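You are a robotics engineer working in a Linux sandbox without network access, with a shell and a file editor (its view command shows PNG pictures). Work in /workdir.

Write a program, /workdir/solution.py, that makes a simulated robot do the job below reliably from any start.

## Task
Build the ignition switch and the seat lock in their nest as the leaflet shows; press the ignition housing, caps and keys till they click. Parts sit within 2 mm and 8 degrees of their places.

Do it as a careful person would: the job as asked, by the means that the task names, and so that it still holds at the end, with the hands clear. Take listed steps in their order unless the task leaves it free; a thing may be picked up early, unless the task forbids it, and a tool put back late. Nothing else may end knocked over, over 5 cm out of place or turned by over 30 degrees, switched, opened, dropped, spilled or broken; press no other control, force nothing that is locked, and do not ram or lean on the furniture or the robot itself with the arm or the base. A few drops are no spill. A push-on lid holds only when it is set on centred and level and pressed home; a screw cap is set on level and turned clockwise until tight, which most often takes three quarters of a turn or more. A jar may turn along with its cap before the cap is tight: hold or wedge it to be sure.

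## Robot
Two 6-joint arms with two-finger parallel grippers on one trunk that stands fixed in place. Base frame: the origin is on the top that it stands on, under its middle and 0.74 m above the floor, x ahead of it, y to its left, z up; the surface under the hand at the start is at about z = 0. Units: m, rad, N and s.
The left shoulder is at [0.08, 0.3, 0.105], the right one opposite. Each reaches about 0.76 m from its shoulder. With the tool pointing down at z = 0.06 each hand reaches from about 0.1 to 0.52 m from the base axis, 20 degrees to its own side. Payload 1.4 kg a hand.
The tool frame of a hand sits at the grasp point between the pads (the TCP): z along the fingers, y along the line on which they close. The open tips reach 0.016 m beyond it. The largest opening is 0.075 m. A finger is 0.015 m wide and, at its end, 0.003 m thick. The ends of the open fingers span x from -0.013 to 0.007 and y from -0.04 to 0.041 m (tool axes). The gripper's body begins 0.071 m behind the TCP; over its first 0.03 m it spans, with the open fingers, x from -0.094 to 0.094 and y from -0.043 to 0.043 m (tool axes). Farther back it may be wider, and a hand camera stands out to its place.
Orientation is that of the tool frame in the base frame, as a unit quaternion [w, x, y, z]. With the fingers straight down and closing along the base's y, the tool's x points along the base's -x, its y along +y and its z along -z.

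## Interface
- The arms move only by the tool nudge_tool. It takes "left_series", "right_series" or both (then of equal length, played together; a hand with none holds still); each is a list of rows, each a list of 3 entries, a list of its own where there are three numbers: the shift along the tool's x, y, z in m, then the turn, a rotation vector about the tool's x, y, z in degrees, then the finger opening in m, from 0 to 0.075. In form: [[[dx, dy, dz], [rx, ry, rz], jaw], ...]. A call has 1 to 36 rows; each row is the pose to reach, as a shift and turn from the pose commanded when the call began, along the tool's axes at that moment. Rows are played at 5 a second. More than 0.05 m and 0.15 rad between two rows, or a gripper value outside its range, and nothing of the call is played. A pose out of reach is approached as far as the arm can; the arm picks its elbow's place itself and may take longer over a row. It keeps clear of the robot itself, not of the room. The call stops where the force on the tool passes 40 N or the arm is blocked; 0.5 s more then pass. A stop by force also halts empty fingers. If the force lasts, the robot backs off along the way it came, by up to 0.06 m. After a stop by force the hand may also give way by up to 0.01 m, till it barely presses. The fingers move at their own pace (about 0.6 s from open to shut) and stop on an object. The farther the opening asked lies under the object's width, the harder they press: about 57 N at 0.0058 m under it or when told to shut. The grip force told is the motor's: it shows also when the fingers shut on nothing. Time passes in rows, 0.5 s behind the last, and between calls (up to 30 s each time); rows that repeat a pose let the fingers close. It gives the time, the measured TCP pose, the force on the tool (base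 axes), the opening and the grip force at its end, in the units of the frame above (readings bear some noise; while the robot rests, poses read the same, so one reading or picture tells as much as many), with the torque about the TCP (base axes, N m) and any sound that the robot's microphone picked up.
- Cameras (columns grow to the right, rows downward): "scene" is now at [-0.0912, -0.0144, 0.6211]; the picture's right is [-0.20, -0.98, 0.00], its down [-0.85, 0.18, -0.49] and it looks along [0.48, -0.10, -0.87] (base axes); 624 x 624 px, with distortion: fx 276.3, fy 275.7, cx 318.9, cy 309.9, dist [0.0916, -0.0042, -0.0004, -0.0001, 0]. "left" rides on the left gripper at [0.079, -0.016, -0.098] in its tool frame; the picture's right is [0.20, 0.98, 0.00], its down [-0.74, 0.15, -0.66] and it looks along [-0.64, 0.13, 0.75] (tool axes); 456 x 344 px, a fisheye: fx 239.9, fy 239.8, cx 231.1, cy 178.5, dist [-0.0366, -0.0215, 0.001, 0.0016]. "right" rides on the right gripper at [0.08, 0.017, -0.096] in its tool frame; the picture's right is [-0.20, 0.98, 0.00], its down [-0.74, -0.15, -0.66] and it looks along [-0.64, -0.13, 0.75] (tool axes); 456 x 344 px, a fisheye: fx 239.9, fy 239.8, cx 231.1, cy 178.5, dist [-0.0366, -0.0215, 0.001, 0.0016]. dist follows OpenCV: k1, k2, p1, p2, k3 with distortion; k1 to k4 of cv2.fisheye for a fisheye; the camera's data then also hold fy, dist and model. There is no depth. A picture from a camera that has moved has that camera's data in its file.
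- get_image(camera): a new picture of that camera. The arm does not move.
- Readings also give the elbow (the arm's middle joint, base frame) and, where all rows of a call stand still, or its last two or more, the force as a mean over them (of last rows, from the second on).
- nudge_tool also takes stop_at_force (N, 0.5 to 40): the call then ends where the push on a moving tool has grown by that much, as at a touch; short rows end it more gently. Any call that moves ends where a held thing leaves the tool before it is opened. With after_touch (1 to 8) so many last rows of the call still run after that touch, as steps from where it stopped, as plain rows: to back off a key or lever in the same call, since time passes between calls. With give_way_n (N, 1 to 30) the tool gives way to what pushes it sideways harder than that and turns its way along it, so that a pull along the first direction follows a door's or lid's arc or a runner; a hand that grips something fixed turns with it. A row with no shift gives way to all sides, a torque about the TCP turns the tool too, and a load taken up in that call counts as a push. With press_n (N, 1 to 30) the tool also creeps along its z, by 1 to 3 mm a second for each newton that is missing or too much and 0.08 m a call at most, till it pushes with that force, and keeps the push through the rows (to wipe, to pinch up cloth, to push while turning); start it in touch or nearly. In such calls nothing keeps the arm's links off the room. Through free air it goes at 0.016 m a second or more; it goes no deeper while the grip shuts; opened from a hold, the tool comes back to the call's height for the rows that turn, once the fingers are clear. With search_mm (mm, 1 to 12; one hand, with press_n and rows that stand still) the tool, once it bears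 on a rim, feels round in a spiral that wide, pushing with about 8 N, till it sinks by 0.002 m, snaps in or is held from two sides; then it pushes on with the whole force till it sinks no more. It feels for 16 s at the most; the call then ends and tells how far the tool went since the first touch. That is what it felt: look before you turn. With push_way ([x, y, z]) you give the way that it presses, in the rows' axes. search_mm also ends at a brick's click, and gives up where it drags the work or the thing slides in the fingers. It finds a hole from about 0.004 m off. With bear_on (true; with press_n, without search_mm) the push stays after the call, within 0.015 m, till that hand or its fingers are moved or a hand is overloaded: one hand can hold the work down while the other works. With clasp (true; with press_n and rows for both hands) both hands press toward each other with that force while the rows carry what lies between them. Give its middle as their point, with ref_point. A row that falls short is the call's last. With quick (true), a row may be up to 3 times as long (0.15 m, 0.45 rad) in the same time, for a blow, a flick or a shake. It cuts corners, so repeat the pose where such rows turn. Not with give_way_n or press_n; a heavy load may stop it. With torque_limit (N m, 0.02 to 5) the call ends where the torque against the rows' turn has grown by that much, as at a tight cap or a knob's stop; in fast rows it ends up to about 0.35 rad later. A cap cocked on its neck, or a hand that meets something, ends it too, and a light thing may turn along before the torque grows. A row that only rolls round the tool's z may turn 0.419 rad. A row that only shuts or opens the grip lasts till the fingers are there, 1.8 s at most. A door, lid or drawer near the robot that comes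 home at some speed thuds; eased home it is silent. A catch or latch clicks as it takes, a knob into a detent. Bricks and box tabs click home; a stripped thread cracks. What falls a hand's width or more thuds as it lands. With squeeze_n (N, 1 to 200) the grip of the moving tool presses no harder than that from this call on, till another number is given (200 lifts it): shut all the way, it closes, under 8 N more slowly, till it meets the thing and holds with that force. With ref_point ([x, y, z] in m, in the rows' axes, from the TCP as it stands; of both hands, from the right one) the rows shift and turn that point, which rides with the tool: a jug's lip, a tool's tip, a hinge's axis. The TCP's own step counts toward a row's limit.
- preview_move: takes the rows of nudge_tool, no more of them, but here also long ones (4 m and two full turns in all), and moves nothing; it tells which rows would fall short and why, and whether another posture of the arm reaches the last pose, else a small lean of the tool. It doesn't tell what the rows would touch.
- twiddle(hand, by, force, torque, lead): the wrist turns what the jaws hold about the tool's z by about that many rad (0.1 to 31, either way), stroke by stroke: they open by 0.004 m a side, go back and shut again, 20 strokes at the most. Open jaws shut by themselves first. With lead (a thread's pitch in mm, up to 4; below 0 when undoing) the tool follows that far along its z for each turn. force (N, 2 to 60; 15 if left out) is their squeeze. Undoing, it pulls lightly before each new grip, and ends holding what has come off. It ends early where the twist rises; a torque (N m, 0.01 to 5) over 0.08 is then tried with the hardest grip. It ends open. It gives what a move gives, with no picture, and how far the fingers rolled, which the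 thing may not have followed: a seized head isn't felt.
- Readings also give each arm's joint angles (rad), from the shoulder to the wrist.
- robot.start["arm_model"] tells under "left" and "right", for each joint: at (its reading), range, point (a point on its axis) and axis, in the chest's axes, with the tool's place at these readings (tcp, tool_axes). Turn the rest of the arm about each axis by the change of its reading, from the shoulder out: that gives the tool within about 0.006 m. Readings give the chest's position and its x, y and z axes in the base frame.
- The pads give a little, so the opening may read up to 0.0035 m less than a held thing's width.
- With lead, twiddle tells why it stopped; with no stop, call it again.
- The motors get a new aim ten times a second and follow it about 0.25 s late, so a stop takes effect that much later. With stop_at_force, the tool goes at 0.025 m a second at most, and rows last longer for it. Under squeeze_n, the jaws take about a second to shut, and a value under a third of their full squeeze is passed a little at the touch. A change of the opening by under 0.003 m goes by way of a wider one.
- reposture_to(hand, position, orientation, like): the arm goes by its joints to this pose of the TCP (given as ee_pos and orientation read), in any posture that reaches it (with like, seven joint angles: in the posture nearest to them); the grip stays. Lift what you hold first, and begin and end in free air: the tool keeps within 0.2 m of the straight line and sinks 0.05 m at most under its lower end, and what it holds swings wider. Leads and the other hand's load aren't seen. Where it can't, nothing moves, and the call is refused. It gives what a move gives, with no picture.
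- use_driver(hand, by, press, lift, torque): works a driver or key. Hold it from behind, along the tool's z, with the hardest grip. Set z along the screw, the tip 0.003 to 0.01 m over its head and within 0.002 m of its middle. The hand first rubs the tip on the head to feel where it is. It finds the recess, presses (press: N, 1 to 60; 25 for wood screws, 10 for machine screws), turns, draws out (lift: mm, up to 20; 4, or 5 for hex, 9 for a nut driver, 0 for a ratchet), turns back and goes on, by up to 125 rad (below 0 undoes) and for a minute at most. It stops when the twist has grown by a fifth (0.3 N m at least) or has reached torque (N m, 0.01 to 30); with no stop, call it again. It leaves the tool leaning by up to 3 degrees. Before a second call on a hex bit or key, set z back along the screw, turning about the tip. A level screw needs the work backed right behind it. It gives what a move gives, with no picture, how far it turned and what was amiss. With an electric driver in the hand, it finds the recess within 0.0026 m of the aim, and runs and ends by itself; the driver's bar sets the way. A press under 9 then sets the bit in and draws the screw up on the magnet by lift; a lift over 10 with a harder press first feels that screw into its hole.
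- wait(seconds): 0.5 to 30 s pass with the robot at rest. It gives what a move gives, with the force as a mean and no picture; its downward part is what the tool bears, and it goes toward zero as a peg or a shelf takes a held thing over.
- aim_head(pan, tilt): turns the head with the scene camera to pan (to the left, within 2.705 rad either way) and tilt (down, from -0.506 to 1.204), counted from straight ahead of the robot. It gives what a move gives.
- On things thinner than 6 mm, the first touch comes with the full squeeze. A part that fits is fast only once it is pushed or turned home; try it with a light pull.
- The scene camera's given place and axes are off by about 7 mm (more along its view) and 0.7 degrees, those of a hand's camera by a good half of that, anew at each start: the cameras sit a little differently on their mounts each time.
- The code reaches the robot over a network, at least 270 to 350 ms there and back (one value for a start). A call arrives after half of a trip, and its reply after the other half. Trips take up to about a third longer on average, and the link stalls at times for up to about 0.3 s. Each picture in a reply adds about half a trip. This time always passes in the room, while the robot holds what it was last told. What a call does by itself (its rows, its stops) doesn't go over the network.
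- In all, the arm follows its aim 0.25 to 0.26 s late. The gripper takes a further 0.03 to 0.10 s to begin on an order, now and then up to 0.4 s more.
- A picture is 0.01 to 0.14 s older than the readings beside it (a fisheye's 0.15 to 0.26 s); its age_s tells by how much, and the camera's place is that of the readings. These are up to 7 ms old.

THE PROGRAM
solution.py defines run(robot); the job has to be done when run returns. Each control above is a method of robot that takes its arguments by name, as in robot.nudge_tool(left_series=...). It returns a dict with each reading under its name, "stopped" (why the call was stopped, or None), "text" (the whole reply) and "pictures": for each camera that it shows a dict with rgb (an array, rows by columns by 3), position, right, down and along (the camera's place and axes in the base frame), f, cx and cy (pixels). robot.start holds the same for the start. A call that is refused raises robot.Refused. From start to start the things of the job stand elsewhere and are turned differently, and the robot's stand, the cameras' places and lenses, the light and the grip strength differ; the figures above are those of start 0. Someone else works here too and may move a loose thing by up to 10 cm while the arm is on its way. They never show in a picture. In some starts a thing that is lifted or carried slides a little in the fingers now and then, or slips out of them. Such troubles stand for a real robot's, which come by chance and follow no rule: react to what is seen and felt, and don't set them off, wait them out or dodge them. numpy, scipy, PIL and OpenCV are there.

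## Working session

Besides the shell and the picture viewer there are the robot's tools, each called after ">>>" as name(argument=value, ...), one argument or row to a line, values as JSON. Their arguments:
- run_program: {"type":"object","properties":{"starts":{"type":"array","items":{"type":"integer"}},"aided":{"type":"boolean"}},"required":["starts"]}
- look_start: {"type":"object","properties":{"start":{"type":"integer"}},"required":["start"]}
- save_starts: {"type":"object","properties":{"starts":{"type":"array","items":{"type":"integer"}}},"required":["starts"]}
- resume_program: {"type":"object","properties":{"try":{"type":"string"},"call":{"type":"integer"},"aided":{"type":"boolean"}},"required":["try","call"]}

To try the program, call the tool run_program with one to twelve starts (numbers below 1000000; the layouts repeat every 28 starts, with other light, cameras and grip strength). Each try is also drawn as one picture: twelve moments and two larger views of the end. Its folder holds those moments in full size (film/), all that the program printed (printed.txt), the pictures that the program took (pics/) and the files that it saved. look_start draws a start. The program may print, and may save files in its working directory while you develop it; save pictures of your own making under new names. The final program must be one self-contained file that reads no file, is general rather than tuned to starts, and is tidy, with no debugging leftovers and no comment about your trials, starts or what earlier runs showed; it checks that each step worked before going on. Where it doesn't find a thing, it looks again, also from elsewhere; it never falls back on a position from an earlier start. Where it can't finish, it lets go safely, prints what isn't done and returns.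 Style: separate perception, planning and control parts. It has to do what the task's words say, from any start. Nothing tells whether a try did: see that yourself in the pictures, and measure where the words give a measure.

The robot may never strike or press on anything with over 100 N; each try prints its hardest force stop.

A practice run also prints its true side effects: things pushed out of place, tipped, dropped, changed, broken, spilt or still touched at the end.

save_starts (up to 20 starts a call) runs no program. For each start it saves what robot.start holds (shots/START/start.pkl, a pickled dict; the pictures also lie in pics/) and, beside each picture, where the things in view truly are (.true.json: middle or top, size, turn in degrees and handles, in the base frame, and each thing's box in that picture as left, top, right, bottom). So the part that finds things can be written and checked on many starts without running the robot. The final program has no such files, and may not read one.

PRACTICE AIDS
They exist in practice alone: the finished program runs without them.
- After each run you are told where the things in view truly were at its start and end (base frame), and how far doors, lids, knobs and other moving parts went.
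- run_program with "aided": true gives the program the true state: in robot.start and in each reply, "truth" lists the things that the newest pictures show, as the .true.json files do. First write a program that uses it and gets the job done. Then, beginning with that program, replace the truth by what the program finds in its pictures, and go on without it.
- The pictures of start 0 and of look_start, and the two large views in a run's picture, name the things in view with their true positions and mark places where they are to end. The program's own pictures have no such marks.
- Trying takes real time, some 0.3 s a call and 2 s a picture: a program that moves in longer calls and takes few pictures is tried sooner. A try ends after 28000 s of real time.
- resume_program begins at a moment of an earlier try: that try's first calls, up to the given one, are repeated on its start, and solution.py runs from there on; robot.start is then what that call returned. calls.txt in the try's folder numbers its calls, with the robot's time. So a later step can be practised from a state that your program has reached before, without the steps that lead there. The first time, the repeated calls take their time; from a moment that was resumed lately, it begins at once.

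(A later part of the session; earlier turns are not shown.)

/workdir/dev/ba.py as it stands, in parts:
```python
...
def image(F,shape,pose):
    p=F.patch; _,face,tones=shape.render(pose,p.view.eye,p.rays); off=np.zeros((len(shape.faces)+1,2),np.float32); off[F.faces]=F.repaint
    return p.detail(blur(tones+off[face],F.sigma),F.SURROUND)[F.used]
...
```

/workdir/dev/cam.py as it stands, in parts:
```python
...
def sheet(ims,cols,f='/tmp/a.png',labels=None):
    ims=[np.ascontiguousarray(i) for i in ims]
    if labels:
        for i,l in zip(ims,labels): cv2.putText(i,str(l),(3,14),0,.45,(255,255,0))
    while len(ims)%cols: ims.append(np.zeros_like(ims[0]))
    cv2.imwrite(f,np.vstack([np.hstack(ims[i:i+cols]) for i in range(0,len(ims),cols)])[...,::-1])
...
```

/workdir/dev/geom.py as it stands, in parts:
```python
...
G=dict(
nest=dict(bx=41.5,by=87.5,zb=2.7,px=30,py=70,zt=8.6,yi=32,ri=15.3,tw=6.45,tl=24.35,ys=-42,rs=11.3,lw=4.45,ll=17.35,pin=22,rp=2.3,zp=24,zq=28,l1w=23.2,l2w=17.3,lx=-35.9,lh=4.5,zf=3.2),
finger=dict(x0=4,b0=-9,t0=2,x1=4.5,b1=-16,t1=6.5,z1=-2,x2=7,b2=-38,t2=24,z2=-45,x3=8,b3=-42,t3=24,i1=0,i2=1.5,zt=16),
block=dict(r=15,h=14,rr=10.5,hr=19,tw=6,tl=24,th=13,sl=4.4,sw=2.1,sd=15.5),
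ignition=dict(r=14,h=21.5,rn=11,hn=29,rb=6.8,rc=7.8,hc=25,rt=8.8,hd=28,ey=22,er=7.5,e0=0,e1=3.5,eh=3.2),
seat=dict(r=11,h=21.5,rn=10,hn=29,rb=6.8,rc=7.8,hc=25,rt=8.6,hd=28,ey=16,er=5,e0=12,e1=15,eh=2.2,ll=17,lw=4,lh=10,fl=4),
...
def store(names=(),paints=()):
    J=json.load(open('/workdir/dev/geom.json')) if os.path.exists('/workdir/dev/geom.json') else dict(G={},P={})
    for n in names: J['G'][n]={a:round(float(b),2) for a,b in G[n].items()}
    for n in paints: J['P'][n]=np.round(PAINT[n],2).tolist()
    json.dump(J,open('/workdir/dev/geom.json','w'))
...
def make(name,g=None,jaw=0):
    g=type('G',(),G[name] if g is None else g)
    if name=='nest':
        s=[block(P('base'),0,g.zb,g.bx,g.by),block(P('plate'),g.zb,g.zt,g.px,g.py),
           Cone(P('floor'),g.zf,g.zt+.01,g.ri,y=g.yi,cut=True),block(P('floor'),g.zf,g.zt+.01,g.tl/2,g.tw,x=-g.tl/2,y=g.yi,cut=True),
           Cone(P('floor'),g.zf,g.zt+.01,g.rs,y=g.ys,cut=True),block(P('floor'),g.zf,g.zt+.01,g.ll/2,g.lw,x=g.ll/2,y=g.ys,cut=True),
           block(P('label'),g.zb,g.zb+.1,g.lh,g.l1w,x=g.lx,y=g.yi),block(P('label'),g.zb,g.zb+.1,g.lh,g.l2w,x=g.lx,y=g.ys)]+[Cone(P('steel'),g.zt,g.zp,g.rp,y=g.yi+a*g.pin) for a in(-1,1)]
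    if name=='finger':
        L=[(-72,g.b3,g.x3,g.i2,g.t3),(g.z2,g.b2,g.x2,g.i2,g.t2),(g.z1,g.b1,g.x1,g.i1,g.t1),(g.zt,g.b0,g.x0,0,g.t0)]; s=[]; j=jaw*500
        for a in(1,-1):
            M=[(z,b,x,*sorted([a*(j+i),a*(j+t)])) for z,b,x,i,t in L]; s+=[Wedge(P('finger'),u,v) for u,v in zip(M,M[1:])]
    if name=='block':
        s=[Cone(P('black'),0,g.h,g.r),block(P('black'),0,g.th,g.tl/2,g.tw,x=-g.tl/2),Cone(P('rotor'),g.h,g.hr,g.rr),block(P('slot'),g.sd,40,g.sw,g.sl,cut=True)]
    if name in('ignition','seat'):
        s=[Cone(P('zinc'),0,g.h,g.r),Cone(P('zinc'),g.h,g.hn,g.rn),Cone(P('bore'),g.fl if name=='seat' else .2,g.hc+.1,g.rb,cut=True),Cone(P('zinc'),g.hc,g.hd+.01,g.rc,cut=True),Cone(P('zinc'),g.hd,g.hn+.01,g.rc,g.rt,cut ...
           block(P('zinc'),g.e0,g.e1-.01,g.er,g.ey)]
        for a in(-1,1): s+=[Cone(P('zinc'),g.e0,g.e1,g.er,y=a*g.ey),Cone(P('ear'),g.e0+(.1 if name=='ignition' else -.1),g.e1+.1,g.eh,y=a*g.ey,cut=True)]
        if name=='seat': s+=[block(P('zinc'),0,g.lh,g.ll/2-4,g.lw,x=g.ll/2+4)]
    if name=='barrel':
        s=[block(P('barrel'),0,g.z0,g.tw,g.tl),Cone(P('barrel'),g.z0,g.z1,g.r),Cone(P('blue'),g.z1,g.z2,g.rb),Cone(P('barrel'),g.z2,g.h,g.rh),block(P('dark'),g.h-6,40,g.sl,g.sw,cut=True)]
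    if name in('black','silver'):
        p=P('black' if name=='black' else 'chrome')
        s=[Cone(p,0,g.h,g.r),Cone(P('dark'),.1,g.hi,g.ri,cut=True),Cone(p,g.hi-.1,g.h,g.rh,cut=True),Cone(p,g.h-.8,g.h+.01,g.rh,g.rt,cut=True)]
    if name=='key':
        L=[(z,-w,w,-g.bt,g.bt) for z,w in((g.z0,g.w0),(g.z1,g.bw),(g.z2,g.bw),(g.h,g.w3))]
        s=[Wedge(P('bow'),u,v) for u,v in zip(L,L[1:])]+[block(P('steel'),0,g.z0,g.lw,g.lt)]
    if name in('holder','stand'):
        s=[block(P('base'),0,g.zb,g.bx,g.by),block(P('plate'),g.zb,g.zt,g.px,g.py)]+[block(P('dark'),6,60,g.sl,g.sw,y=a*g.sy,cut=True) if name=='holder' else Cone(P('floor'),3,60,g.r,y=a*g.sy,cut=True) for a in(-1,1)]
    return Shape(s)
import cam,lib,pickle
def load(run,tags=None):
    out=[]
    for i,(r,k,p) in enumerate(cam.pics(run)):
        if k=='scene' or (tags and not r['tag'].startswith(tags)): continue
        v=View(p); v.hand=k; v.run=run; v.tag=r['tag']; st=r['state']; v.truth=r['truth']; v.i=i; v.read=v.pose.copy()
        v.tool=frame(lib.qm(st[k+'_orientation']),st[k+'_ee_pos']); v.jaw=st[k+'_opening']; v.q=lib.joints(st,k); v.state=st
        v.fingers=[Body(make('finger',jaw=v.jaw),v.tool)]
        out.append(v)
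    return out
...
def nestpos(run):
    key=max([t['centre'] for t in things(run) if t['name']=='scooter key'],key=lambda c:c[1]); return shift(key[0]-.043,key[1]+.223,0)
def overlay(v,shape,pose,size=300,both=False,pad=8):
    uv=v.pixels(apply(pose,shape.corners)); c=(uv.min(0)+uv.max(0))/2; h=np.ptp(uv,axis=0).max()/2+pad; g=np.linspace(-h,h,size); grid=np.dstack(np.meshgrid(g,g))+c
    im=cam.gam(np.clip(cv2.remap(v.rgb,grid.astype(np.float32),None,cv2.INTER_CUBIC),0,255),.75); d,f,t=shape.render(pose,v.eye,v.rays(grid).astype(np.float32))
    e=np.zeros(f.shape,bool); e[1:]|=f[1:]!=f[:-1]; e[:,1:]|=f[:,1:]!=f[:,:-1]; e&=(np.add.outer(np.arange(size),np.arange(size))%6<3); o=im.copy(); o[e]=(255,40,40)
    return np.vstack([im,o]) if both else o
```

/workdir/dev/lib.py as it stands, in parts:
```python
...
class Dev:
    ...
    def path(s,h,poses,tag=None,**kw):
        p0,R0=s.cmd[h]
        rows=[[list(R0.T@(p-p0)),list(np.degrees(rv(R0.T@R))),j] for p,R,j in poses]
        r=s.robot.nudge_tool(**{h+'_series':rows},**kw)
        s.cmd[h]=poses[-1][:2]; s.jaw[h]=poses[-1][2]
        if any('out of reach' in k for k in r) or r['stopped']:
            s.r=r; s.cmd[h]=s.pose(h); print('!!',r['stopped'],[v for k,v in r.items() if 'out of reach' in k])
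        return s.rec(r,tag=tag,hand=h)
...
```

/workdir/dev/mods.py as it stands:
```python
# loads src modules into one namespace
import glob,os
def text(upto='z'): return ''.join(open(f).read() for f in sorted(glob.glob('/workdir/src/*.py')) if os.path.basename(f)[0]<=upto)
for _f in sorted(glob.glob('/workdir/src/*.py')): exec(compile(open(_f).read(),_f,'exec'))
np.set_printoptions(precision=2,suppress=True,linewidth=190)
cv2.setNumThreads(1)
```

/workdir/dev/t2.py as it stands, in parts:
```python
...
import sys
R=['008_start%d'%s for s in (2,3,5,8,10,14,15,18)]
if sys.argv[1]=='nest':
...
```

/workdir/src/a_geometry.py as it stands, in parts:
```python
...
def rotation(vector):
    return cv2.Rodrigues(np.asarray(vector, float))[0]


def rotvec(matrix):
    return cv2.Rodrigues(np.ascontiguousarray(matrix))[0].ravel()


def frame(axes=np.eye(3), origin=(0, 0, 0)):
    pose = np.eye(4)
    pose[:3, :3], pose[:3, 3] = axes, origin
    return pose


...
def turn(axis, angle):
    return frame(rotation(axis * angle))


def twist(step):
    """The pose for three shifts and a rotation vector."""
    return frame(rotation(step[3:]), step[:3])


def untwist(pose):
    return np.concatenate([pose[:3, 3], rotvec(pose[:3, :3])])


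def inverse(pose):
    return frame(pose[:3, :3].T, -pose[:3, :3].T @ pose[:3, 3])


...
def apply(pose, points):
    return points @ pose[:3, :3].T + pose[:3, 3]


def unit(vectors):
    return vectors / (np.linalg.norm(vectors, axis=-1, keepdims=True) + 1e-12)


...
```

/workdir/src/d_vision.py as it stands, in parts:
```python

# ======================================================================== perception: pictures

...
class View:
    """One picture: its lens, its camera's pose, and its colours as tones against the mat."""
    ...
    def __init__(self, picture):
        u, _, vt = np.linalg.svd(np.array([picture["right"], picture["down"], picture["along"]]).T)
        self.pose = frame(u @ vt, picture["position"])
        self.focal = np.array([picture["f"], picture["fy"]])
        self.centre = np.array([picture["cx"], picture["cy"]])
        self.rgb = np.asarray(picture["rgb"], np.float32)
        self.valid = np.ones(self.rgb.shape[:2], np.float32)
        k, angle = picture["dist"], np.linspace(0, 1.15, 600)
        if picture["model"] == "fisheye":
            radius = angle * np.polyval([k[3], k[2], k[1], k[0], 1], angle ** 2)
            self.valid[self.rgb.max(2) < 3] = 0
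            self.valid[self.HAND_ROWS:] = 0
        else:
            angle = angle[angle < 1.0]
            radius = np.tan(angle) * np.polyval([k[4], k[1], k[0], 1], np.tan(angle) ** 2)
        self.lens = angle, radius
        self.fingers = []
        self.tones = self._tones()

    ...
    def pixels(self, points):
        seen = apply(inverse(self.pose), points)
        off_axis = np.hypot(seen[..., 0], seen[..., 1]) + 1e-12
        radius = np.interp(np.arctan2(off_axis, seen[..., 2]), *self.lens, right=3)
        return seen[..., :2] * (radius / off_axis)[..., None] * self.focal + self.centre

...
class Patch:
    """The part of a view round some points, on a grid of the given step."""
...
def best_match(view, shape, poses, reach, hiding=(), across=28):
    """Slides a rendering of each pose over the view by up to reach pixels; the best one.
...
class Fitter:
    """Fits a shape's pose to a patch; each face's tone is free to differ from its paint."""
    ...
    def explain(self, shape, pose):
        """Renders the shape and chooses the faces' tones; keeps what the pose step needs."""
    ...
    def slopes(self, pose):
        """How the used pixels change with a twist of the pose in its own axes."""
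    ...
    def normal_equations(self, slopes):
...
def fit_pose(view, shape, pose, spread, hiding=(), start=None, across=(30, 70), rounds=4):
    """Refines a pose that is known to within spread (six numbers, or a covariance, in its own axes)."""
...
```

```bash
cd /workdir/dev; python - <<'E'
import re
s=open('geom.py').read()
s=s.replace("""        L=[(-72,g.b3,g.x3,g.i2,g.t3),(g.z2,g.b2,g.x2,g.i2,g.t2),(g.z1,g.b1,g.x1,g.i1,g.t1),(g.zt,g.b0,g.x0,0,g.t0)]; s=[]; j=jaw*500""",
"""        L=[(-66,g.b3,g.x3,g.i2,g.t3),(g.z2,g.b2,g.x2,g.i2,g.t2),(g.z1,g.b1,g.x1,g.i1,g.t1),(g.zt,g.b0,g.x0,g.i0,g.t0)]; s=[]; j=jaw*500""").replace("i1=0,i2=1.5","i0=0,i1=0,i2=1.5")
open('geom.py','w').write(s)
E
cat > t3.py <<'E'
from ba import *
R=['008_start%d'%s for s in (2,3,5,8,10,14,15,18)]; name='finger'
G[name].update(x0=7,x1=7,x2=7,x3=7,b0=-7.5,b1=-17,b3=-45,i1=0,i0=0)
groups=[]
for run in R:
    V=load(run)
    for h in HANDS:
        W=[v for v in V if v.hand==h and not v.tag.startswith('hyst')]
        def clean(v):
            uv=v.pixels(apply(v.tool,np.array([[7,s*v.jaw*500,z] for s in(1,-1) for z in (16,0,-20)])*MM)).astype(int)
            return np.mean([np.mean((np.abs(v.tones[b-20:b+20,max(a-30,0):a+30,1])>.3)&(v.tones[b-20:b+20,max(a-30,0):a+30,0]>-.3)) for a,b in uv])
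        g=[]
        for lo,hi in((.07,.08),(.04,.065),(.005,.035)):
            c=[v for v in W if lo<v.jaw<hi]
            if c: g.append(min(c,key=clean))
        for v in g: v.pose=inverse(v.tool)@v.read; v.valid[215:]=0
        v=g[0]; sh=make(name,jaw=v.jaw); m=best_match(v,sh,[np.eye(4)],15,across=80); T=fit_pose(v,sh,np.eye(4),[.004]*3+[.005]*3,start=m.pose,across=(50,100)).pose
        groups.append([g,T,run,h])
free=[k for k in G[name] if k not in('zt','x3','b3','t3','z2')]; pr=np.diag(1/np.square([.004]*3+[.004]*3)); d=.6
for it in range(12):
    H=np.eye(len(free)); b=np.zeros(len(free)); back=[]; like=[]
    for grp in groups:
        g,T=grp[:2]; A=0; y=0
        for v in g:
            sh=make(name,jaw=v.jaw)
            if not hasattr(v,'F'):
                pts=np.array([[x,s*(v.jaw*500+t),z] for s in(1,-1) for x,t,z in((7,0,16),(7,20,-35),(-20,0,-10))])*MM; v.F=Fitter(Patch(v,apply(T,pts),8,1))
            F=v.F; F.explain(sh,T); like.append(F.likeness); J=F.slopes(T)
            if it>2:
                if it%3==0: v.J=np.zeros(F.used.shape+(2,len(free)),np.float32); v.J[F.used]=np.stack([(image(F,make(name,{**G[name],k:G[name][k]+d},v.jaw),T)-image(F,make(name,{**G[name],k:G[name][k]-d},v.jaw),T))/(2*d) for k in free],-1)
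                J=np.concatenate([J,v.J[F.used]],-1)
            a,c=F.normal_equations(J); A=A+a; y=y+c
        A[:6,:6]+=pr; y[:6]-=pr@untwist(T); back.append((A,y))
        if it>2: K=A[6:,:6]@np.linalg.inv(A[:6,:6]); H+=A[6:,6:]-K@A[:6,6:]; b+=y[6:]-K@y[:6]
    x=np.linalg.solve(H,b)
    for k,e in zip(free,x): G[name][k]+=e
    for grp,(A,y) in zip(groups,back): grp[1]=grp[1]@twist(np.linalg.solve(A[:6,:6],y[:6]-(A[:6,6:]@x if it>2 else 0)))
    print('%.3f'%np.median(like),' '.join('%s=%.2f'%(k,G[name][k]) for k in free),flush=True)
store([name])
E=np.array([untwist(g[1]) for g in groups])/np.repeat([MM,DEG],3); print(E.round(2),E.mean(0),E.std(0))
pickle.dump({(g[2],g[3]):g[1] for g in groups},open('mounts.pkl','wb'))
cam.sheet([overlay(v,make(name,jaw=v.jaw),g[1],600)[:400] for g in groups[:2] for v in g[0]],3)
E
cat > t4.py <<'E'
from geom import *
G['nest'].update(bx=42,by=88,zb=2.6,px=30.1,zt=8.6,yi=32,ri=15.27,tw=6.4,tl=24.3,ys=-42,rs=11.25,lw=4.4,ll=17.3,pin=22,l1w=23.3,l2w=17.2,lx=-35.9,lh=4.9,zf=3.2); store(['nest'])
sh=make('nest'); out={}
for s in (2,3,5,8,10,14,15,18):
    run='008_start%d'%s; N=nestpos(run)
    for v in load(run,('nest','hyst')):
        m=best_match(v,sh,[N@turn(Z,a*DEG) for a in(-4,0,4)],45,v.fingers,across=50)
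        f=fit_pose(v,sh,m.pose,[.01]*3+[.1]*3,v.fingers,across=(40,80,160))
        out[run,v.i]=dict(T=inverse(v.pose)@f.pose,info=f.information,like=f.likeness,score=m.score)
pickle.dump(out,open('nestfits2.pkl','wb'))
E
export OMP_NUM_THREADS=1; python t4.py > /tmp/n.txt 2>&1 & sleep 3; time python t3.py; wait; cat /tmp/n.txt
```

```text
0.539 x0=7.00 b0=-7.50 t0=3.01 x1=7.00 b1=-17.00 t1=6.43 z1=-2.36 x2=7.00 b2=-39.33 t2=23.42 i0=0.00 i1=0.00 i2=2.64
0.610 x0=7.00 b0=-7.50 t0=3.01 x1=7.00 b1=-17.00 t1=6.43 z1=-2.36 x2=7.00 b2=-39.33 t2=23.42 i0=0.00 i1=0.00 i2=2.64
0.654 x0=7.00 b0=-7.50 t0=3.01 x1=7.00 b1=-17.00 t1=6.43 z1=-2.36 x2=7.00 b2=-39.33 t2=23.42 i0=0.00 i1=0.00 i2=2.64
0.667 x0=7.51 b0=-6.98 t0=3.05 x1=6.93 b1=-17.54 t1=6.32 z1=-2.49 x2=7.07 b2=-40.65 t2=23.13 i0=0.04 i1=0.00 i2=2.99
0.710 x0=7.72 b0=-6.61 t0=3.05 x1=6.89 b1=-17.86 t1=6.28 z1=-2.59 x2=7.20 b2=-41.73 t2=22.99 i0=0.05 i1=-0.00 i2=3.17
0.719 x0=7.86 b0=-6.33 t0=3.04 x1=6.88 b1=-18.09 t1=6.27 z1=-2.65 x2=7.30 b2=-42.68 t2=22.91 i0=0.04 i1=0.00 i2=3.27
0.725 x0=8.02 b0=-5.98 t0=3.01 x1=6.92 b1=-18.55 t1=6.24 z1=-2.81 x2=7.37 b2=-42.86 t2=22.71 i0=0.03 i1=0.04 i2=3.34
0.736 x0=8.13 b0=-5.73 t0=2.99 x1=6.96 b1=-18.89 t1=6.23 z1=-2.96 x2=7.44 b2=-42.97 t2=22.60 i0=0.02 i1=0.08 i2=3.37
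0.746 x0=8.20 b0=-5.55 t0=2.98 x1=7.00 b1=-19.14 t1=6.24 z1=-3.08 x2=7.50 b2=-43.06 t2=22.51 i0=0.01 i1=0.10 i2=3.36
0.751 x0=8.25 b0=-5.32 t0=2.97 x1=7.04 b1=-19.47 t1=6.25 z1=-3.25 x2=7.63 b2=-43.65 t2=22.35 i0=0.01 i1=0.15 i2=3.34
0.760 x0=8.29 b0=-5.16 t0=2.96 x1=7.09 b1=-19.78 t1=6.26 z1=-3.42 x2=7.75 b2=-43.78 t2=22.22 i0=0.00 i1=0.18 i2=3.30
0.764 x0=8.32 b0=-5.06 t0=2.95 x1=7.13 b1=-20.03 t1=6.28 z1=-3.56 x2=7.86 b2=-43.98 t2=22.12 i0=0.00 i1=0.21 i2=3.26
[[ 0.44  1.53 -2.99  0.24  0.57  0.21]
 [ 1.91  1.91 -4.49  0.38  0.22  0.22]
 [-6.24 -2.94  5.15  0.02  0.22 -0.14]
 [-2.93 -1.96 -3.71  0.05  0.47 -0.29]
 [ 6.86 -3.63 -2.75  0.15  0.57 -1.16]
 [-6.67 -0.72  4.77  0.46  0.34  0.89]
 [ 3.99 -2.49  0.43  0.06  0.33  0.42]
 [-0.82  0.17 -1.9   0.01  0.47  0.17]
 [ 4.54  2.25 -8.78  0.5   0.18  0.85]
 [ 1.54 -0.44 -1.77  0.02  0.62  0.17]
 [ 2.74  0.39  4.2   0.69 -0.24  0.24]
 [-1.44 -2.61 -5.24 -0.35  0.09 -0.44]
 [-5.77 -3.75 -1.69  0.22  0.63 -0.38]
 [-4.46 -1.59  5.06  0.57  0.18  1.37]
 [-3.5  -0.54  1.21  0.47  0.24  0.32]
 [-0.78  3.34  0.38  0.42  0.3   0.57]] [-0.661  -0.6906 -0.7573  0.2441  0.325   0.1899] [3.9619 2.105  3.9514 0.2639 0.2216 0.5824]
real	2m13.241s
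user	4m11.553s
sys	0m2.120s
```

View /tmp/a.png

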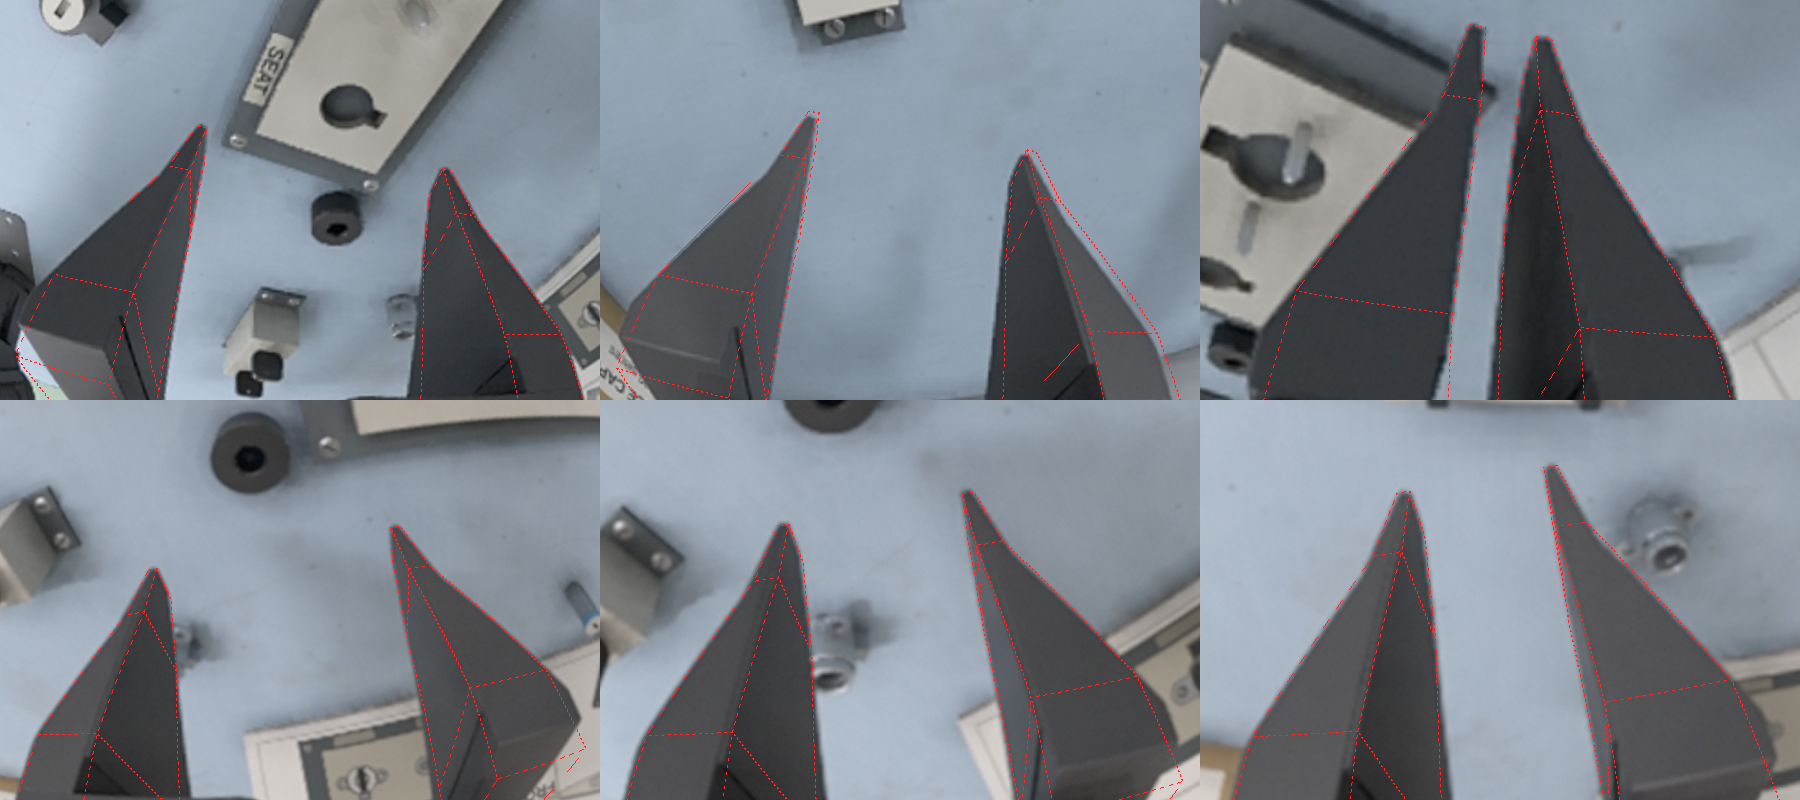

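```bash
cd /workdir/dev; cat > /tmp/p.py <<'E'
import sys; sys.path.insert(0,'/workdir/dev')
from geom import *
for s in (2,3,5):
  V=load('008_start%d'%s); S=pickle.load(open(f'../shots/{s}/start.pkl','rb'))
  for h in HANDS:
    M0=inverse(frame(lib.qm(S[h+'_orientation']),S[h+'_ee_pos']))@View(S['pictures'][h]).pose
    E=np.array([untwist(M0@inverse(inverse(v.tool)@v.read)) for v in V if v.hand==h])/np.repeat([MM,DEG],3)
    print(s,h,untwist(M0)*1000,np.median(E,0),np.sort(np.linalg.norm(E[:,:3],axis=1))[-8:].round(1))
print(S['pictures']['left'].keys(),S['pictures']['left']['right'],S['left_orientation'],S['left_ee_pos'],S['left_joint angles'],S['pictures']['left']['position'])
E
OMP_NUM_THREADS=1 python /tmp/p.py
```

```text
2 left [  78.0066  -15.3262  -97.2049 -598.9586 -487.4362 1305.1238] [-1.2326  0.1649  0.1192 -0.0245  0.0164  0.0092] [1.6 1.6 1.6 1.6 1.7 1.7 1.8 2. ]
2 right [  78.4806   17.0239  -96.5165 -513.4234 -630.7649 1690.8177] [ 0.3884  0.2269  0.115  -0.0205  0.1051 -0.0102] [0.8 0.8 0.9 0.9 1.  1.  1.1 1.2]
3 left [  78.9287  -17.3212  -97.2063 -599.7353 -488.5006 1304.3812] [ 1.0328 -0.1181 -0.1271  0.0064 -0.0225  0.0668] [1.5 1.5 1.6 1.8 1.9 2.  2.1 2.4]
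3 right [  78.4715   15.4215  -96.2294 -516.5213 -632.6023 1688.8031] [-0.5367 -0.0952  0.0339 -0.0209 -0.0859 -0.0578] [0.8 0.8 0.8 0.9 0.9 1.  1.1 1.3]
5 left [  79.8159  -15.6261  -97.2305 -598.8191 -488.2217 1302.7883] [ 0.004   0.8189  0.0659  0.0394 -0.0012 -0.0031] [1.6 1.6 1.8 1.8 2.  2.  2.1 2.2]
5 right [  79.2078   16.1559  -96.1323 -517.0929 -631.4093 1688.7631] [ 0.0239 -0.3608  0.1361 -0.0842 -0.0612 -0.0654] [0.7 0.7 0.7 0.8 0.9 0.9 1.  1.1]
dict_keys(['position', 'right', 'down', 'along', 'f', 'cx', 'cy', 'fy', 'dist', 'model', 'age_s', 'rgb']) [-0.2056  0.9787 -0.0055] [-0.003, -0.001, 1.0, -0.003] [0.3968, 0.2954, 0.1214] [0.009, 0.431, 0.0, 1.314, 1.403, 1.564, 0.01] [0.3176 0.2802 0.2192]
```

```bash
cd /workdir/dev; cat > /tmp/p.py <<'E'
import sys; sys.path.insert(0,'/workdir/dev')
from geom import *
for s in (2,3,5,8):
  V=load('008_start%d'%s)
  for h in HANDS:
    W=[v for v in V if v.hand==h]
    A=np.vstack([np.hstack([v.tool[:3,:3],np.eye(3)]) for v in W]); y=np.concatenate([v.read[:3,3]-v.tool[:3,3] for v in W])*1000
    A=np.vstack([A,[0,0,0,0,0,1e-1]]); y=np.r_[y,0]
    x=np.linalg.lstsq(A,y,rcond=None)[0]; r=(y-A@x)[:-1].reshape(-1,3)
    E=np.array([untwist(inverse(frame(*lib.fk(h,v.q)[::-1]))@v.tool) for v in W])*1000
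    Rm=np.array([rotvec(v.tool[:3,:3].T@v.read[:3,:3]) for v in W])*1000
    print(s,h,x.round(2),r.std(0).round(2),'rot',Rm.mean(0).round(1),Rm.std(0).round(1),'fk',E.mean(0).round(2),E.std(0).round(2))
for v,e in list(zip(W,r))[:22]: print(v.tag,e.round(2))
E
OMP_NUM_THREADS=1 python /tmp/p.py
```

```text
2 left [ 78.63 -16.37 -97.81   0.48   1.05  -0.55] [0.23 0.18 0.15] rot [-599.  -487.8 1304.7] [0.8 0.9 0.8] fk [-0.03  0.11  0.08 -0.04 -0.1  -0.33] [0.25 0.24 0.22 0.88 1.04 1.21]
2 right [ 78.65  16.3  -97.56  -0.08   0.66  -1.09] [0.15 0.19 0.17] rot [-514.8 -632.3 1690.3] [0.8 1.  0.8] fk [ 0.07 -0.09  0.04 -0.03  0.23  0.38] [0.24 0.27 0.19 1.18 0.96 1.26]
3 left [ 78.61 -16.35 -97.82  -0.32  -1.24  -0.68] [0.16 0.14 0.18] rot [-599.7 -487.8 1303.3] [0.9 0.8 0.8] fk [-0.06 -0.07  0.05  0.48 -0.13  0.12] [0.23 0.25 0.27 0.91 0.98 1.04]
3 right [ 78.6   16.22 -97.42   0.11  -0.63  -1.12] [0.14 0.15 0.14] rot [-514.7 -632.4 1689.7] [1.  0.8 0.9] fk [ 0.02 -0.02 -0.05  0.27  0.07 -0.14] [0.2  0.2  0.21 1.21 1.13 1.18]
5 left [ 78.53 -16.25 -97.66  -1.24   0.58  -0.5 ] [0.22 0.15 0.2 ] rot [-599.5 -487.6 1302.9] [1.  0.7 1. ] fk [ 0.   -0.04  0.   -0.3  -0.03  0.03] [0.26 0.29 0.3  0.87 1.33 1.27]
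5 right [ 78.53  16.31 -98.64  -0.69  -0.07  -2.31] [0.23 0.14 0.17] rot [-514.9 -632.1 1689.2] [0.9 0.8 0.9] fk [-0.01 -0.02 -0.03 -0.21 -0.13 -0.14] [0.24 0.21 0.23 0.74 1.2  1.01]
8 left [ 78.88 -16.41 -97.85  -0.14   0.86  -0.7 ] [0.18 0.15 0.18] rot [-599.3 -488.8 1303.2] [1.  0.9 0.9] fk [ 0.01  0.06  0.04 -0.11  0.25 -0.05] [0.24 0.3  0.29 0.97 1.38 1.19]
8 right [ 78.58  16.23 -97.8   -0.3    0.34  -0.96] [0.17 0.19 0.16] rot [-514.  -632.1 1689.6] [1.  1.1 1.2] fk [ 0.03  0.15  0.04 -0.23 -0.01 -0.21] [0.2  0.27 0.23 0.91 0.94 1.34]
nest [-0.04 -0.12  0.01]
nest [-0.16 -0.   -0.25]
nest [0.03 0.17 0.48]
nest [-0.02 -0.13 -0.21]
nest [ 0.19 -0.24  0.01]
nest [0.12 0.18 0.21]
nest [0.2 0.1 0. ]
nest [-0.22  0.02  0.07]
nest [ 0.26  0.09 -0.11]
nest [-0.28 -0.28 -0.01]
hyst 0 1 [-0.26  0.44 -0.  ]
hyst 0 -1 [-0.01 -0.28 -0.02]
hyst 3 1 [0.02 0.45 0.24]
hyst 3 -1 [-0.1  -0.02  0.09]
hyst 4 1 [ 0.08  0.16 -0.05]
hyst 4 -1 [0.19 0.15 0.07]
hyst 5 1 [ 0.32 -0.26  0.04]
hyst 5 -1 [-0.33  0.14 -0.03]
seat lock housing [ 0.16 -0.1  -0.03]
seat lock housing [-0.08 -0.18 -0.26]
seat lock housing [-0.15 -0.15 -0.02]
scooter key [0.13 0.04 0.08]
```

```bash
cd /workdir/dev; python - <<'E'
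import pickle
S=pickle.load(open('../shots/3/start.pkl','rb')); print(S.keys()); 
for k,v in S['arm_model'].items(): print(k,v)
L=pickle.load(open('../runs/007_start11/log.pkl','rb'))
for r in L:
    if r.get('stopped'): print({k:v for k,v in r.items() if k not in('pictures','truth','cmd')}); break
print([ (k,v) for k,v in L[0].items() if k not in('pictures','truth','cmd')])
E
```

```text
dict_keys(['stopped', 'text', 'clock', 'left_ee_pos', 'left_orientation', 'left_force', 'left_wrist_torque', 'left_opening', 'left_grasp_force', 'left_joint angles', 'left_elbow', 'right_ee_pos', 'right_orientation', 'right_force', 'right_wrist_torque', 'right_opening', 'right_grasp_force', 'right_joint angles', 'right_elbow', 'chest position', 'chest axes', 'head pan, tilt', 'pictures', 'arm_model'])
left {'at': [0.00873, 0.43127, 0.0, 1.34408, 1.36781, 1.56312, 0.0096], 'range': [[-2.58309, 3.01942], [-1.53589, 2.05949], [0.0, 0.0], [0.03491, 3.05433], [-1.53589, 1.53589], [0.03491, 3.10669], [-2.05949, 2.05949]], 'point': [[0.06, 0.3, -0.0409], [0.08, 0.2998, 0.0], [0.08, 0.2998, 0.0], [0.1904, 0.2988, 0.2399], [0.4424, 0.2967, 0.2488], [0.4818, 0.2963, 0.1747], [0.4423, 0.2964, 0.1395]], 'axis': [[0.0, 0.0, -1.0], [0.0087, 1.0, 0.0], [0.0, 0.0, 0.0], [0.0087, 1.0, 0.0], [0.0087, 1.0, 0.0], [1.0, -0.0087, -0.0016], [0.0017, 0.0076, 1.0]], 'slides': [False, False, False, False, False, False, False], 'tcp': [0.398, 0.2954, 0.0086], 'tool_axes': [[-1.0, -0.001, 0.0017], [-0.001, 1.0, -0.0076], [-0.0017, -0.0076, -1.0]]}
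right {'at': [0.00768, 0.44384, 0.0, 1.28718, 1.42942, 1.56207, 0.0089], 'range': [[-2.58309, 3.01942], [-1.53589, 2.05949], [0.0, 0.0], [0.03491, 3.05433], [-1.53589, 1.53589], [0.03491, 3.10669], [-2.05949, 2.05949]], 'point': [[0.06, -0.3, -0.0409], [0.08, -0.2998, 0.0], [0.08, -0.2998, 0.0], [0.1934, -0.2989, 0.2385], [0.4448, -0.297, 0.2586], [0.4829, -0.2967, 0.1839], [0.4427, -0.2967, 0.1493]], 'axis': [[0.0, 0.0, 1.0], [-0.0077, 1.0, 0.0], [0.0, 0.0, 0.0], [-0.0077, 1.0, 0.0], [-0.0077, 1.0, 0.0], [-0.9998, -0.0077, 0.0189], [-0.019, 0.0087, -0.9998]], 'slides': [False, False, False, False, False, False, False], 'tcp': [0.3962, -0.2955, 0.0192], 'tool_axes': [[-0.9998, 0.0012, 0.019], [0.0014, 1.0, 0.0086], [-0.019, 0.0087, -0.9998]]}
{'stopped': 'stopped in row 9 (right hand): the held thing left the tool; the commanded pose is now the measured one', 'text': "clock: 85.4\nleft_ee_pos: [0.3704, 0.0631, 0.2648]\nleft_orientation: [0.502, 0.498, 0.502, -0.498]\nleft_force: [0.9, 0.0, 0.1]\nleft_wrist_torque: [0.01, -0.02, 0.05]\nleft_opening: 0.0\nleft_grasp_force: 43.0\nleft_joint angles: [0.225, -0.084, 0.0, 2.131, -0.471, 0.234, -0.002]\nleft_elbow: [0.0592, 0.2989, 0.3656]\nright_ee_pos: [0.3548, -0.0384, 0.204]\nright_orientation: [0.514, -0.489, 0.511, 0.485]\nright_force: [0.7, 0.1, 0.4]\nright_wrist_torque: [0.05, -0.03, -0.02]\nright_opening: 0.0\nright_grasp_force: 31.6\nright_joint angles: [0.323, -0.054, 0.0, 2.363, -0.737, 0.374, -0.009]\nright_elbow: [0.0639, -0.2985, 0.3669]\nright joints allow a turn about the tool's z of: [2.094, -1.92]\nchest position: [-0.0001, -0.0001, 0.1051]\nchest axes: [[1.0, 0.0, 0.0], [0.0, 1.0, 0.0], [0.0, 0.0, 1.0]]\nhead pan, tilt: [0.002, 0.963]\nheard: thud\nstopped in row 9 (right hand): the held thing left the tool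; the commanded pose is now the measured one", 'clock': 85.4, 'left_ee_pos': [0.3704, 0.0631, 0.2648], 'left_orientation': [0.502, 0.498, 0.502, -0.498], 'left_force': [0.9, 0.0, 0.1], 'left_wrist_torque': [0.01, -0.02, 0.05], 'left_opening': 0.0, 'left_grasp_force': 43.0, 'left_joint angles': [0.225, -0.084, 0.0, 2.131, -0.471, 0.234, -0.002], 'left_elbow': [0.0592, 0.2989, 0.3656], 'right_ee_pos': [0.3548, -0.0384, 0.204], 'right_orientation': [0.514, -0.489, 0.511, 0.485], 'right_force': [0.7, 0.1, 0.4], 'right_wrist_torque': [0.05, -0.03, -0.02], 'right_opening': 0.0, 'right_grasp_force': 31.6, 'right_joint angles': [0.323, -0.054, 0.0, 2.363, -0.737, 0.374, -0.009], 'right_elbow': [0.0639, -0.2985, 0.3669], "right joints allow a turn about the tool's z of": [2.094, -1.92], 'chest position': [-0.0001, -0.0001, 0.1051], 'chest axes': [[1.0, 0.0, 0.0], [0.0, 1.0, 0.0], [0.0, 0.0, 1.0]], 'head pan, tilt': [0.002, 0.963], 'heard': 'thud', 'stopped in row 9 (right hand)': 'the held thing left the tool; the commanded pose is now the measured one', 'tag': None, 'hand': 'right'}
[('stopped', None), ('text', "clock: 2.9\nleft_ee_pos: [0.351, 0.2498, 0.1996]\nleft_orientation: [0.465, 0.294, 0.817, -0.173]\nleft_force: [0.2, -1.2, 0.2]\nleft_wrist_torque: [0.05, 0.06, 0.04]\nleft_opening: 0.0\nleft_grasp_force: 43.6\nleft_joint angles: [-0.141, -0.494, 0.0, 2.171, 0.614, 0.874, -0.506]\nleft_elbow: [-0.0453, 0.284, 0.3382]\nright_ee_pos: [0.3977, -0.2952, 0.1245]\nright_orientation: [-0.006, -0.003, 1.0, 0.004]\nright_force: [0.9, -0.4, -0.2]\nright_wrist_torque: [-0.02, 0.03, -0.03]\nright_opening: 0.0747\nright_grasp_force: 0.1\nright_joint angles: [0.01, 0.443, 0.0, 1.285, 1.426, 1.562, 0.003]\nright_elbow: [0.193, -0.2994, 0.3418]\nleft joints allow a turn about the tool's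 z of: [1.571, -2.793]\nchest position: [-0.0001, -0.0001, 0.1051]\nchest axes: [[1.0, 0.0, 0.0], [0.0, 1.0, 0.0], [0.0, 0.0, 1.0]]\nhead pan, tilt: [0.002, 0.963]"), ('clock', 2.9), ('left_ee_pos', [0.351, 0.2498, 0.1996]), ('left_orientation', [0.465, 0.294, 0.817, -0.173]), ('left_force', [0.2, -1.2, 0.2]), ('left_wrist_torque', [0.05, 0.06, 0.04]), ('left_opening', 0.0), ('left_grasp_force', 43.6), ('left_joint angles', [-0.141, -0.494, 0.0, 2.171, 0.614, 0.874, -0.506]), ('left_elbow', [-0.0453, 0.284, 0.3382]), ('right_ee_pos', [0.3977, -0.2952, 0.1245]), ('right_orientation', [-0.006, -0.003, 1.0, 0.004]), ('right_force', [0.9, -0.4, -0.2]), ('right_wrist_torque', [-0.02, 0.03, -0.03]), ('right_opening', 0.0747), ('right_grasp_force', 0.1), ('right_joint angles', [0.01, 0.443, 0.0, 1.285, 1.426, 1.562, 0.003]), ('right_elbow', [0.193, -0.2994, 0.3418]), ("left joints allow a turn about the tool's z of", [1.571, -2.793]), ('chest position', [-0.0001, -0.0001, 0.1051]), ('chest axes', [[1.0, 0.0, 0.0], [0.0, 1.0, 0.0], [0.0, 0.0, 1.0]]), ('head pan, tilt', [0.002, 0.963]), ('tag', None), ('hand', 'left')]
```

```bash
cd /workdir/src; cat > e_kinematics.py <<'E'


# ======================================================================== perception: the arms' true poses

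def read_pose(reply, hand):
    w, x, y, z = reply[f"{hand}_orientation"]
    return frame(Rotation.from_quat([x, y, z, w]).as_matrix(), reply[f"{hand}_ee_pos"])


class Chain:
    """An arm's kinematics as the robot reckons them, in the base frame."""

    # Rough masses of the links (kg), each taken to lie midway to the next joint.
    MASSES = np.array([0.1, 1.4, 1.0, 0.45, 0.4, 0.8])

    def __init__(self, start, hand):
        model = start["arm_model"][hand]
        chest = frame(np.array(start["chest axes"]).T, start["chest position"])
        self.hand = hand
        self.real = [i for i, axis in enumerate(model["axis"]) if any(axis)]
        self.rest = np.array(model["at"])[self.real]
        self.low, self.high = np.array(model["range"])[self.real].T
        self.axes = unit(np.array(model["axis"])[self.real]) @ chest[:3, :3].T
        self.points = apply(chest, np.array(model["point"])[self.real])
        self.tool = chest @ frame(rotation(rotvec(np.array(model["tool_axes"]).T)), model["tcp"])

    def forward(self, joints):
        """The tool's pose, and the joints' places and axes."""
        axes, origin = np.eye(3), np.zeros(3)
        places, directions = np.empty((6, 3)), np.empty((6, 3))
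        for i, (axis, point, angle) in enumerate(zip(self.axes, self.points, joints - self.rest)):
            places[i], directions[i] = axes @ point + origin, axes @ axis
            axes = axes @ rotation(axis * angle)
            origin = places[i] - axes @ point
        return frame(axes, origin) @ self.tool, places, directions

    def pose(self, joints):
        return self.forward(joints)[0]

    def jacobian(self, joints):
        """The tool's pose, and its speed and spin for each joint."""
        pose, places, directions = self.forward(joints)
        return pose, np.vstack([np.cross(directions, pose[:3, 3] - places).T, directions.T])

    def solve(self, pose, guess):
        """The joint angles nearest to the guess that reach the pose, or None; limits are not looked at."""
        joints = np.array(guess, float)
        for _ in range(20):
            reached, jacobian = self.jacobian(joints)
            error = np.concatenate([pose[:3, 3] - reached[:3, 3], rotvec(pose[:3, :3] @ reached[:3, :3].T)])
            if np.abs(error).max() < 3e-5:
                return joints
            step = np.linalg.solve(jacobian.T @ jacobian + 1e-6 * np.eye(6), jacobian.T @ error)
            joints += step * min(1, 0.6 / np.abs(step).max())
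        return None

    def read(self, reply):
        """The joint angles, sharpened by the finer reading of the tool's place."""
        joints = np.array(reply[f"{self.hand}_joint angles"])[self.real]
        pose, jacobian = self.jacobian(joints)
        lever = jacobian[:3]
        miss = np.array(reply[f"{self.hand}_ee_pos"]) - pose[:3, 3]
        return joints + lever.T @ np.linalg.solve(lever @ lever.T + 0.06 * np.eye(3), miss)

    def load(self, joints):
        """The torque of the arm's own weight on each joint."""
        pose, places, directions = self.forward(joints)
        middles = (places + np.vstack([places[1:], pose[:3, 3]])) / 2
        weights = -9.81 * self.MASSES[:, None] * Z
        return np.array([directions[i] @ np.cross(middles[i:] - places[i], weights[i:]).sum(0) for i in range(6)])
E
cd ../dev; python - <<'E'
s=open('geom.py').read()
s=s.replace("""        v.tool=frame(lib.qm(st[k+'_orientation']),st[k+'_ee_pos']); v.jaw=st[k+'_opening']; v.q=lib.joints(st,k); v.state=st
""","""        v.jaw=st[k+'_opening']; v.state=st; v.chain=CH[k]; v.q=CH[k].read(st); v.tool=CH[k].pose(v.q); v.pose=v.tool@MOUNT[k]; v.side=SD[i]
""").replace("""def load(run,tags=None):
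    out=[]
""","""MOUNT=dict(left=twist(np.array([78.6,-16.3,-97.7,-599.4,-487.9,1303.5])*MM),right=twist(np.array([78.6,16.3,-97.7,-514.6,-632.2,1689.7])*MM))
_S=pickle.load(open('/workdir/shots/3/start.pkl','rb')); CH={h:Chain(_S,h) for h in HANDS}
def sides(run):
    L=pickle.load(open(f'/workdir/runs/{run}/log.pkl','rb')); st={h:np.zeros(6) for h in HANDS}; last={}; out=[]
    for r in L:
        if 'clock' in r:
            for h in st:
                q=lib.joints(r,h)
                if h in last: st[h]=np.clip(st[h]+(q-last[h])/.003,-1,1)
                last[h]=q
        for k in r['pictures']: out.append(st[k].copy() if k in st else None)
    return out
def load(run,tags=None):
    out=[]; SD=sides(run)
""")
open('geom.py','w').write(s)
s=open('t3.py').read()
s=s.replace("v.pose=inverse(v.tool)@v.read","v.pose=MOUNT[h]").replace("G[name].update(x0=7,x1=7,x2=7,x3=7,b0=-7.5,b1=-17,b3=-45,i1=0,i0=0)","G[name].update(x0=7,x1=7,x2=7,x3=7,b0=-6,b1=-21,b2=-45,b3=-50,i1=0,i0=0,zt=16.5)").replace("not in('zt','x3','b3','t3','z2')","not in('x3','b3','t3','z2','x0','x1','i0')")
open('t3.py','w').write(s)
E
export OMP_NUM_THREADS=1; time python t3.py
```

```text
0.741 b0=-6.00 t0=2.95 b1=-21.00 t1=6.28 z1=-3.56 x2=7.00 b2=-45.00 t2=22.12 i1=0.00 i2=3.26 zt=16.50
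0.771 b0=-6.00 t0=2.95 b1=-21.00 t1=6.28 z1=-3.56 x2=7.00 b2=-45.00 t2=22.12 i1=0.00 i2=3.26 zt=16.50
0.785 b0=-6.00 t0=2.95 b1=-21.00 t1=6.28 z1=-3.56 x2=7.00 b2=-45.00 t2=22.12 i1=0.00 i2=3.26 zt=16.50
0.788 b0=-5.62 t0=3.00 b1=-21.35 t1=6.19 z1=-3.85 x2=7.10 b2=-45.83 t2=22.04 i1=0.11 i2=3.23 zt=16.84
0.814 b0=-5.43 t0=3.04 b1=-21.82 t1=6.16 z1=-4.02 x2=7.20 b2=-46.39 t2=22.01 i1=0.21 i2=3.18 zt=17.05
0.828 b0=-5.31 t0=3.04 b1=-22.27 t1=6.16 z1=-4.13 x2=7.28 b2=-46.65 t2=21.99 i1=0.27 i2=3.13 zt=17.18
0.831 b0=-5.07 t0=3.02 b1=-22.55 t1=6.17 z1=-4.33 x2=7.34 b2=-47.00 t2=21.95 i1=0.27 i2=3.13 zt=17.38
0.837 b0=-4.93 t0=3.01 b1=-22.80 t1=6.20 z1=-4.47 x2=7.40 b2=-46.87 t2=21.92 i1=0.27 i2=3.13 zt=17.54
0.838 b0=-4.87 t0=3.00 b1=-23.02 t1=6.24 z1=-4.58 x2=7.47 b2=-46.72 t2=21.89 i1=0.28 i2=3.13 zt=17.69
0.842 b0=-4.76 t0=3.00 b1=-23.26 t1=6.30 z1=-4.76 x2=7.52 b2=-47.10 t2=21.88 i1=0.30 i2=3.11 zt=17.79
0.847 b0=-4.72 t0=2.98 b1=-23.51 t1=6.35 z1=-4.91 x2=7.58 b2=-47.12 t2=21.88 i1=0.31 i2=3.11 zt=17.87
0.852 b0=-4.70 t0=2.98 b1=-23.72 t1=6.41 z1=-5.03 x2=7.63 b2=-47.22 t2=21.88 i1=0.33 i2=3.12 zt=17.95
[[ 0.28  0.93 -4.1  -0.19  0.35 -0.04]
 [ 2.65  1.27 -6.81  0.47  0.05 -0.04]
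 [-4.79 -1.94  4.07 -0.24  0.24 -0.04]
 [-2.07 -1.23 -6.41  0.39  0.15 -0.05]
 [ 6.99 -4.42 -5.03  0.12  0.45 -0.73]
 [-5.66 -0.64  1.83  0.12  0.35 -0.36]
 [ 3.67 -3.07 -0.14 -0.37  0.34 -0.34]
 [-0.07  0.05 -3.81  0.03  0.4  -0.03]
 [ 5.65  1.53 -9.06  0.01  0.19 -0.09]
 [ 2.78 -0.79 -4.06  0.18  0.32 -0.22]
 [ 1.13  0.53  2.13  0.17 -0.19 -0.09]
 [-0.39 -2.21 -6.8   0.15  0.05  0.13]
 [-3.88 -3.   -4.16  0.02  0.27 -0.24]
 [-3.67 -1.94  2.88  0.07  0.28 -0.1 ]
 [-3.12 -1.3  -0.22  0.08  0.05 -0.02]
 [ 0.1   3.31 -2.48  0.2   0.38 -0.04]] [-0.0265 -0.8064 -2.6352  0.0757  0.2301 -0.1447] [3.606  1.9406 3.8249 0.2059 0.1646 0.1949]
real	2m9.886s
user	2m6.502s
sys	0m1.408s
```

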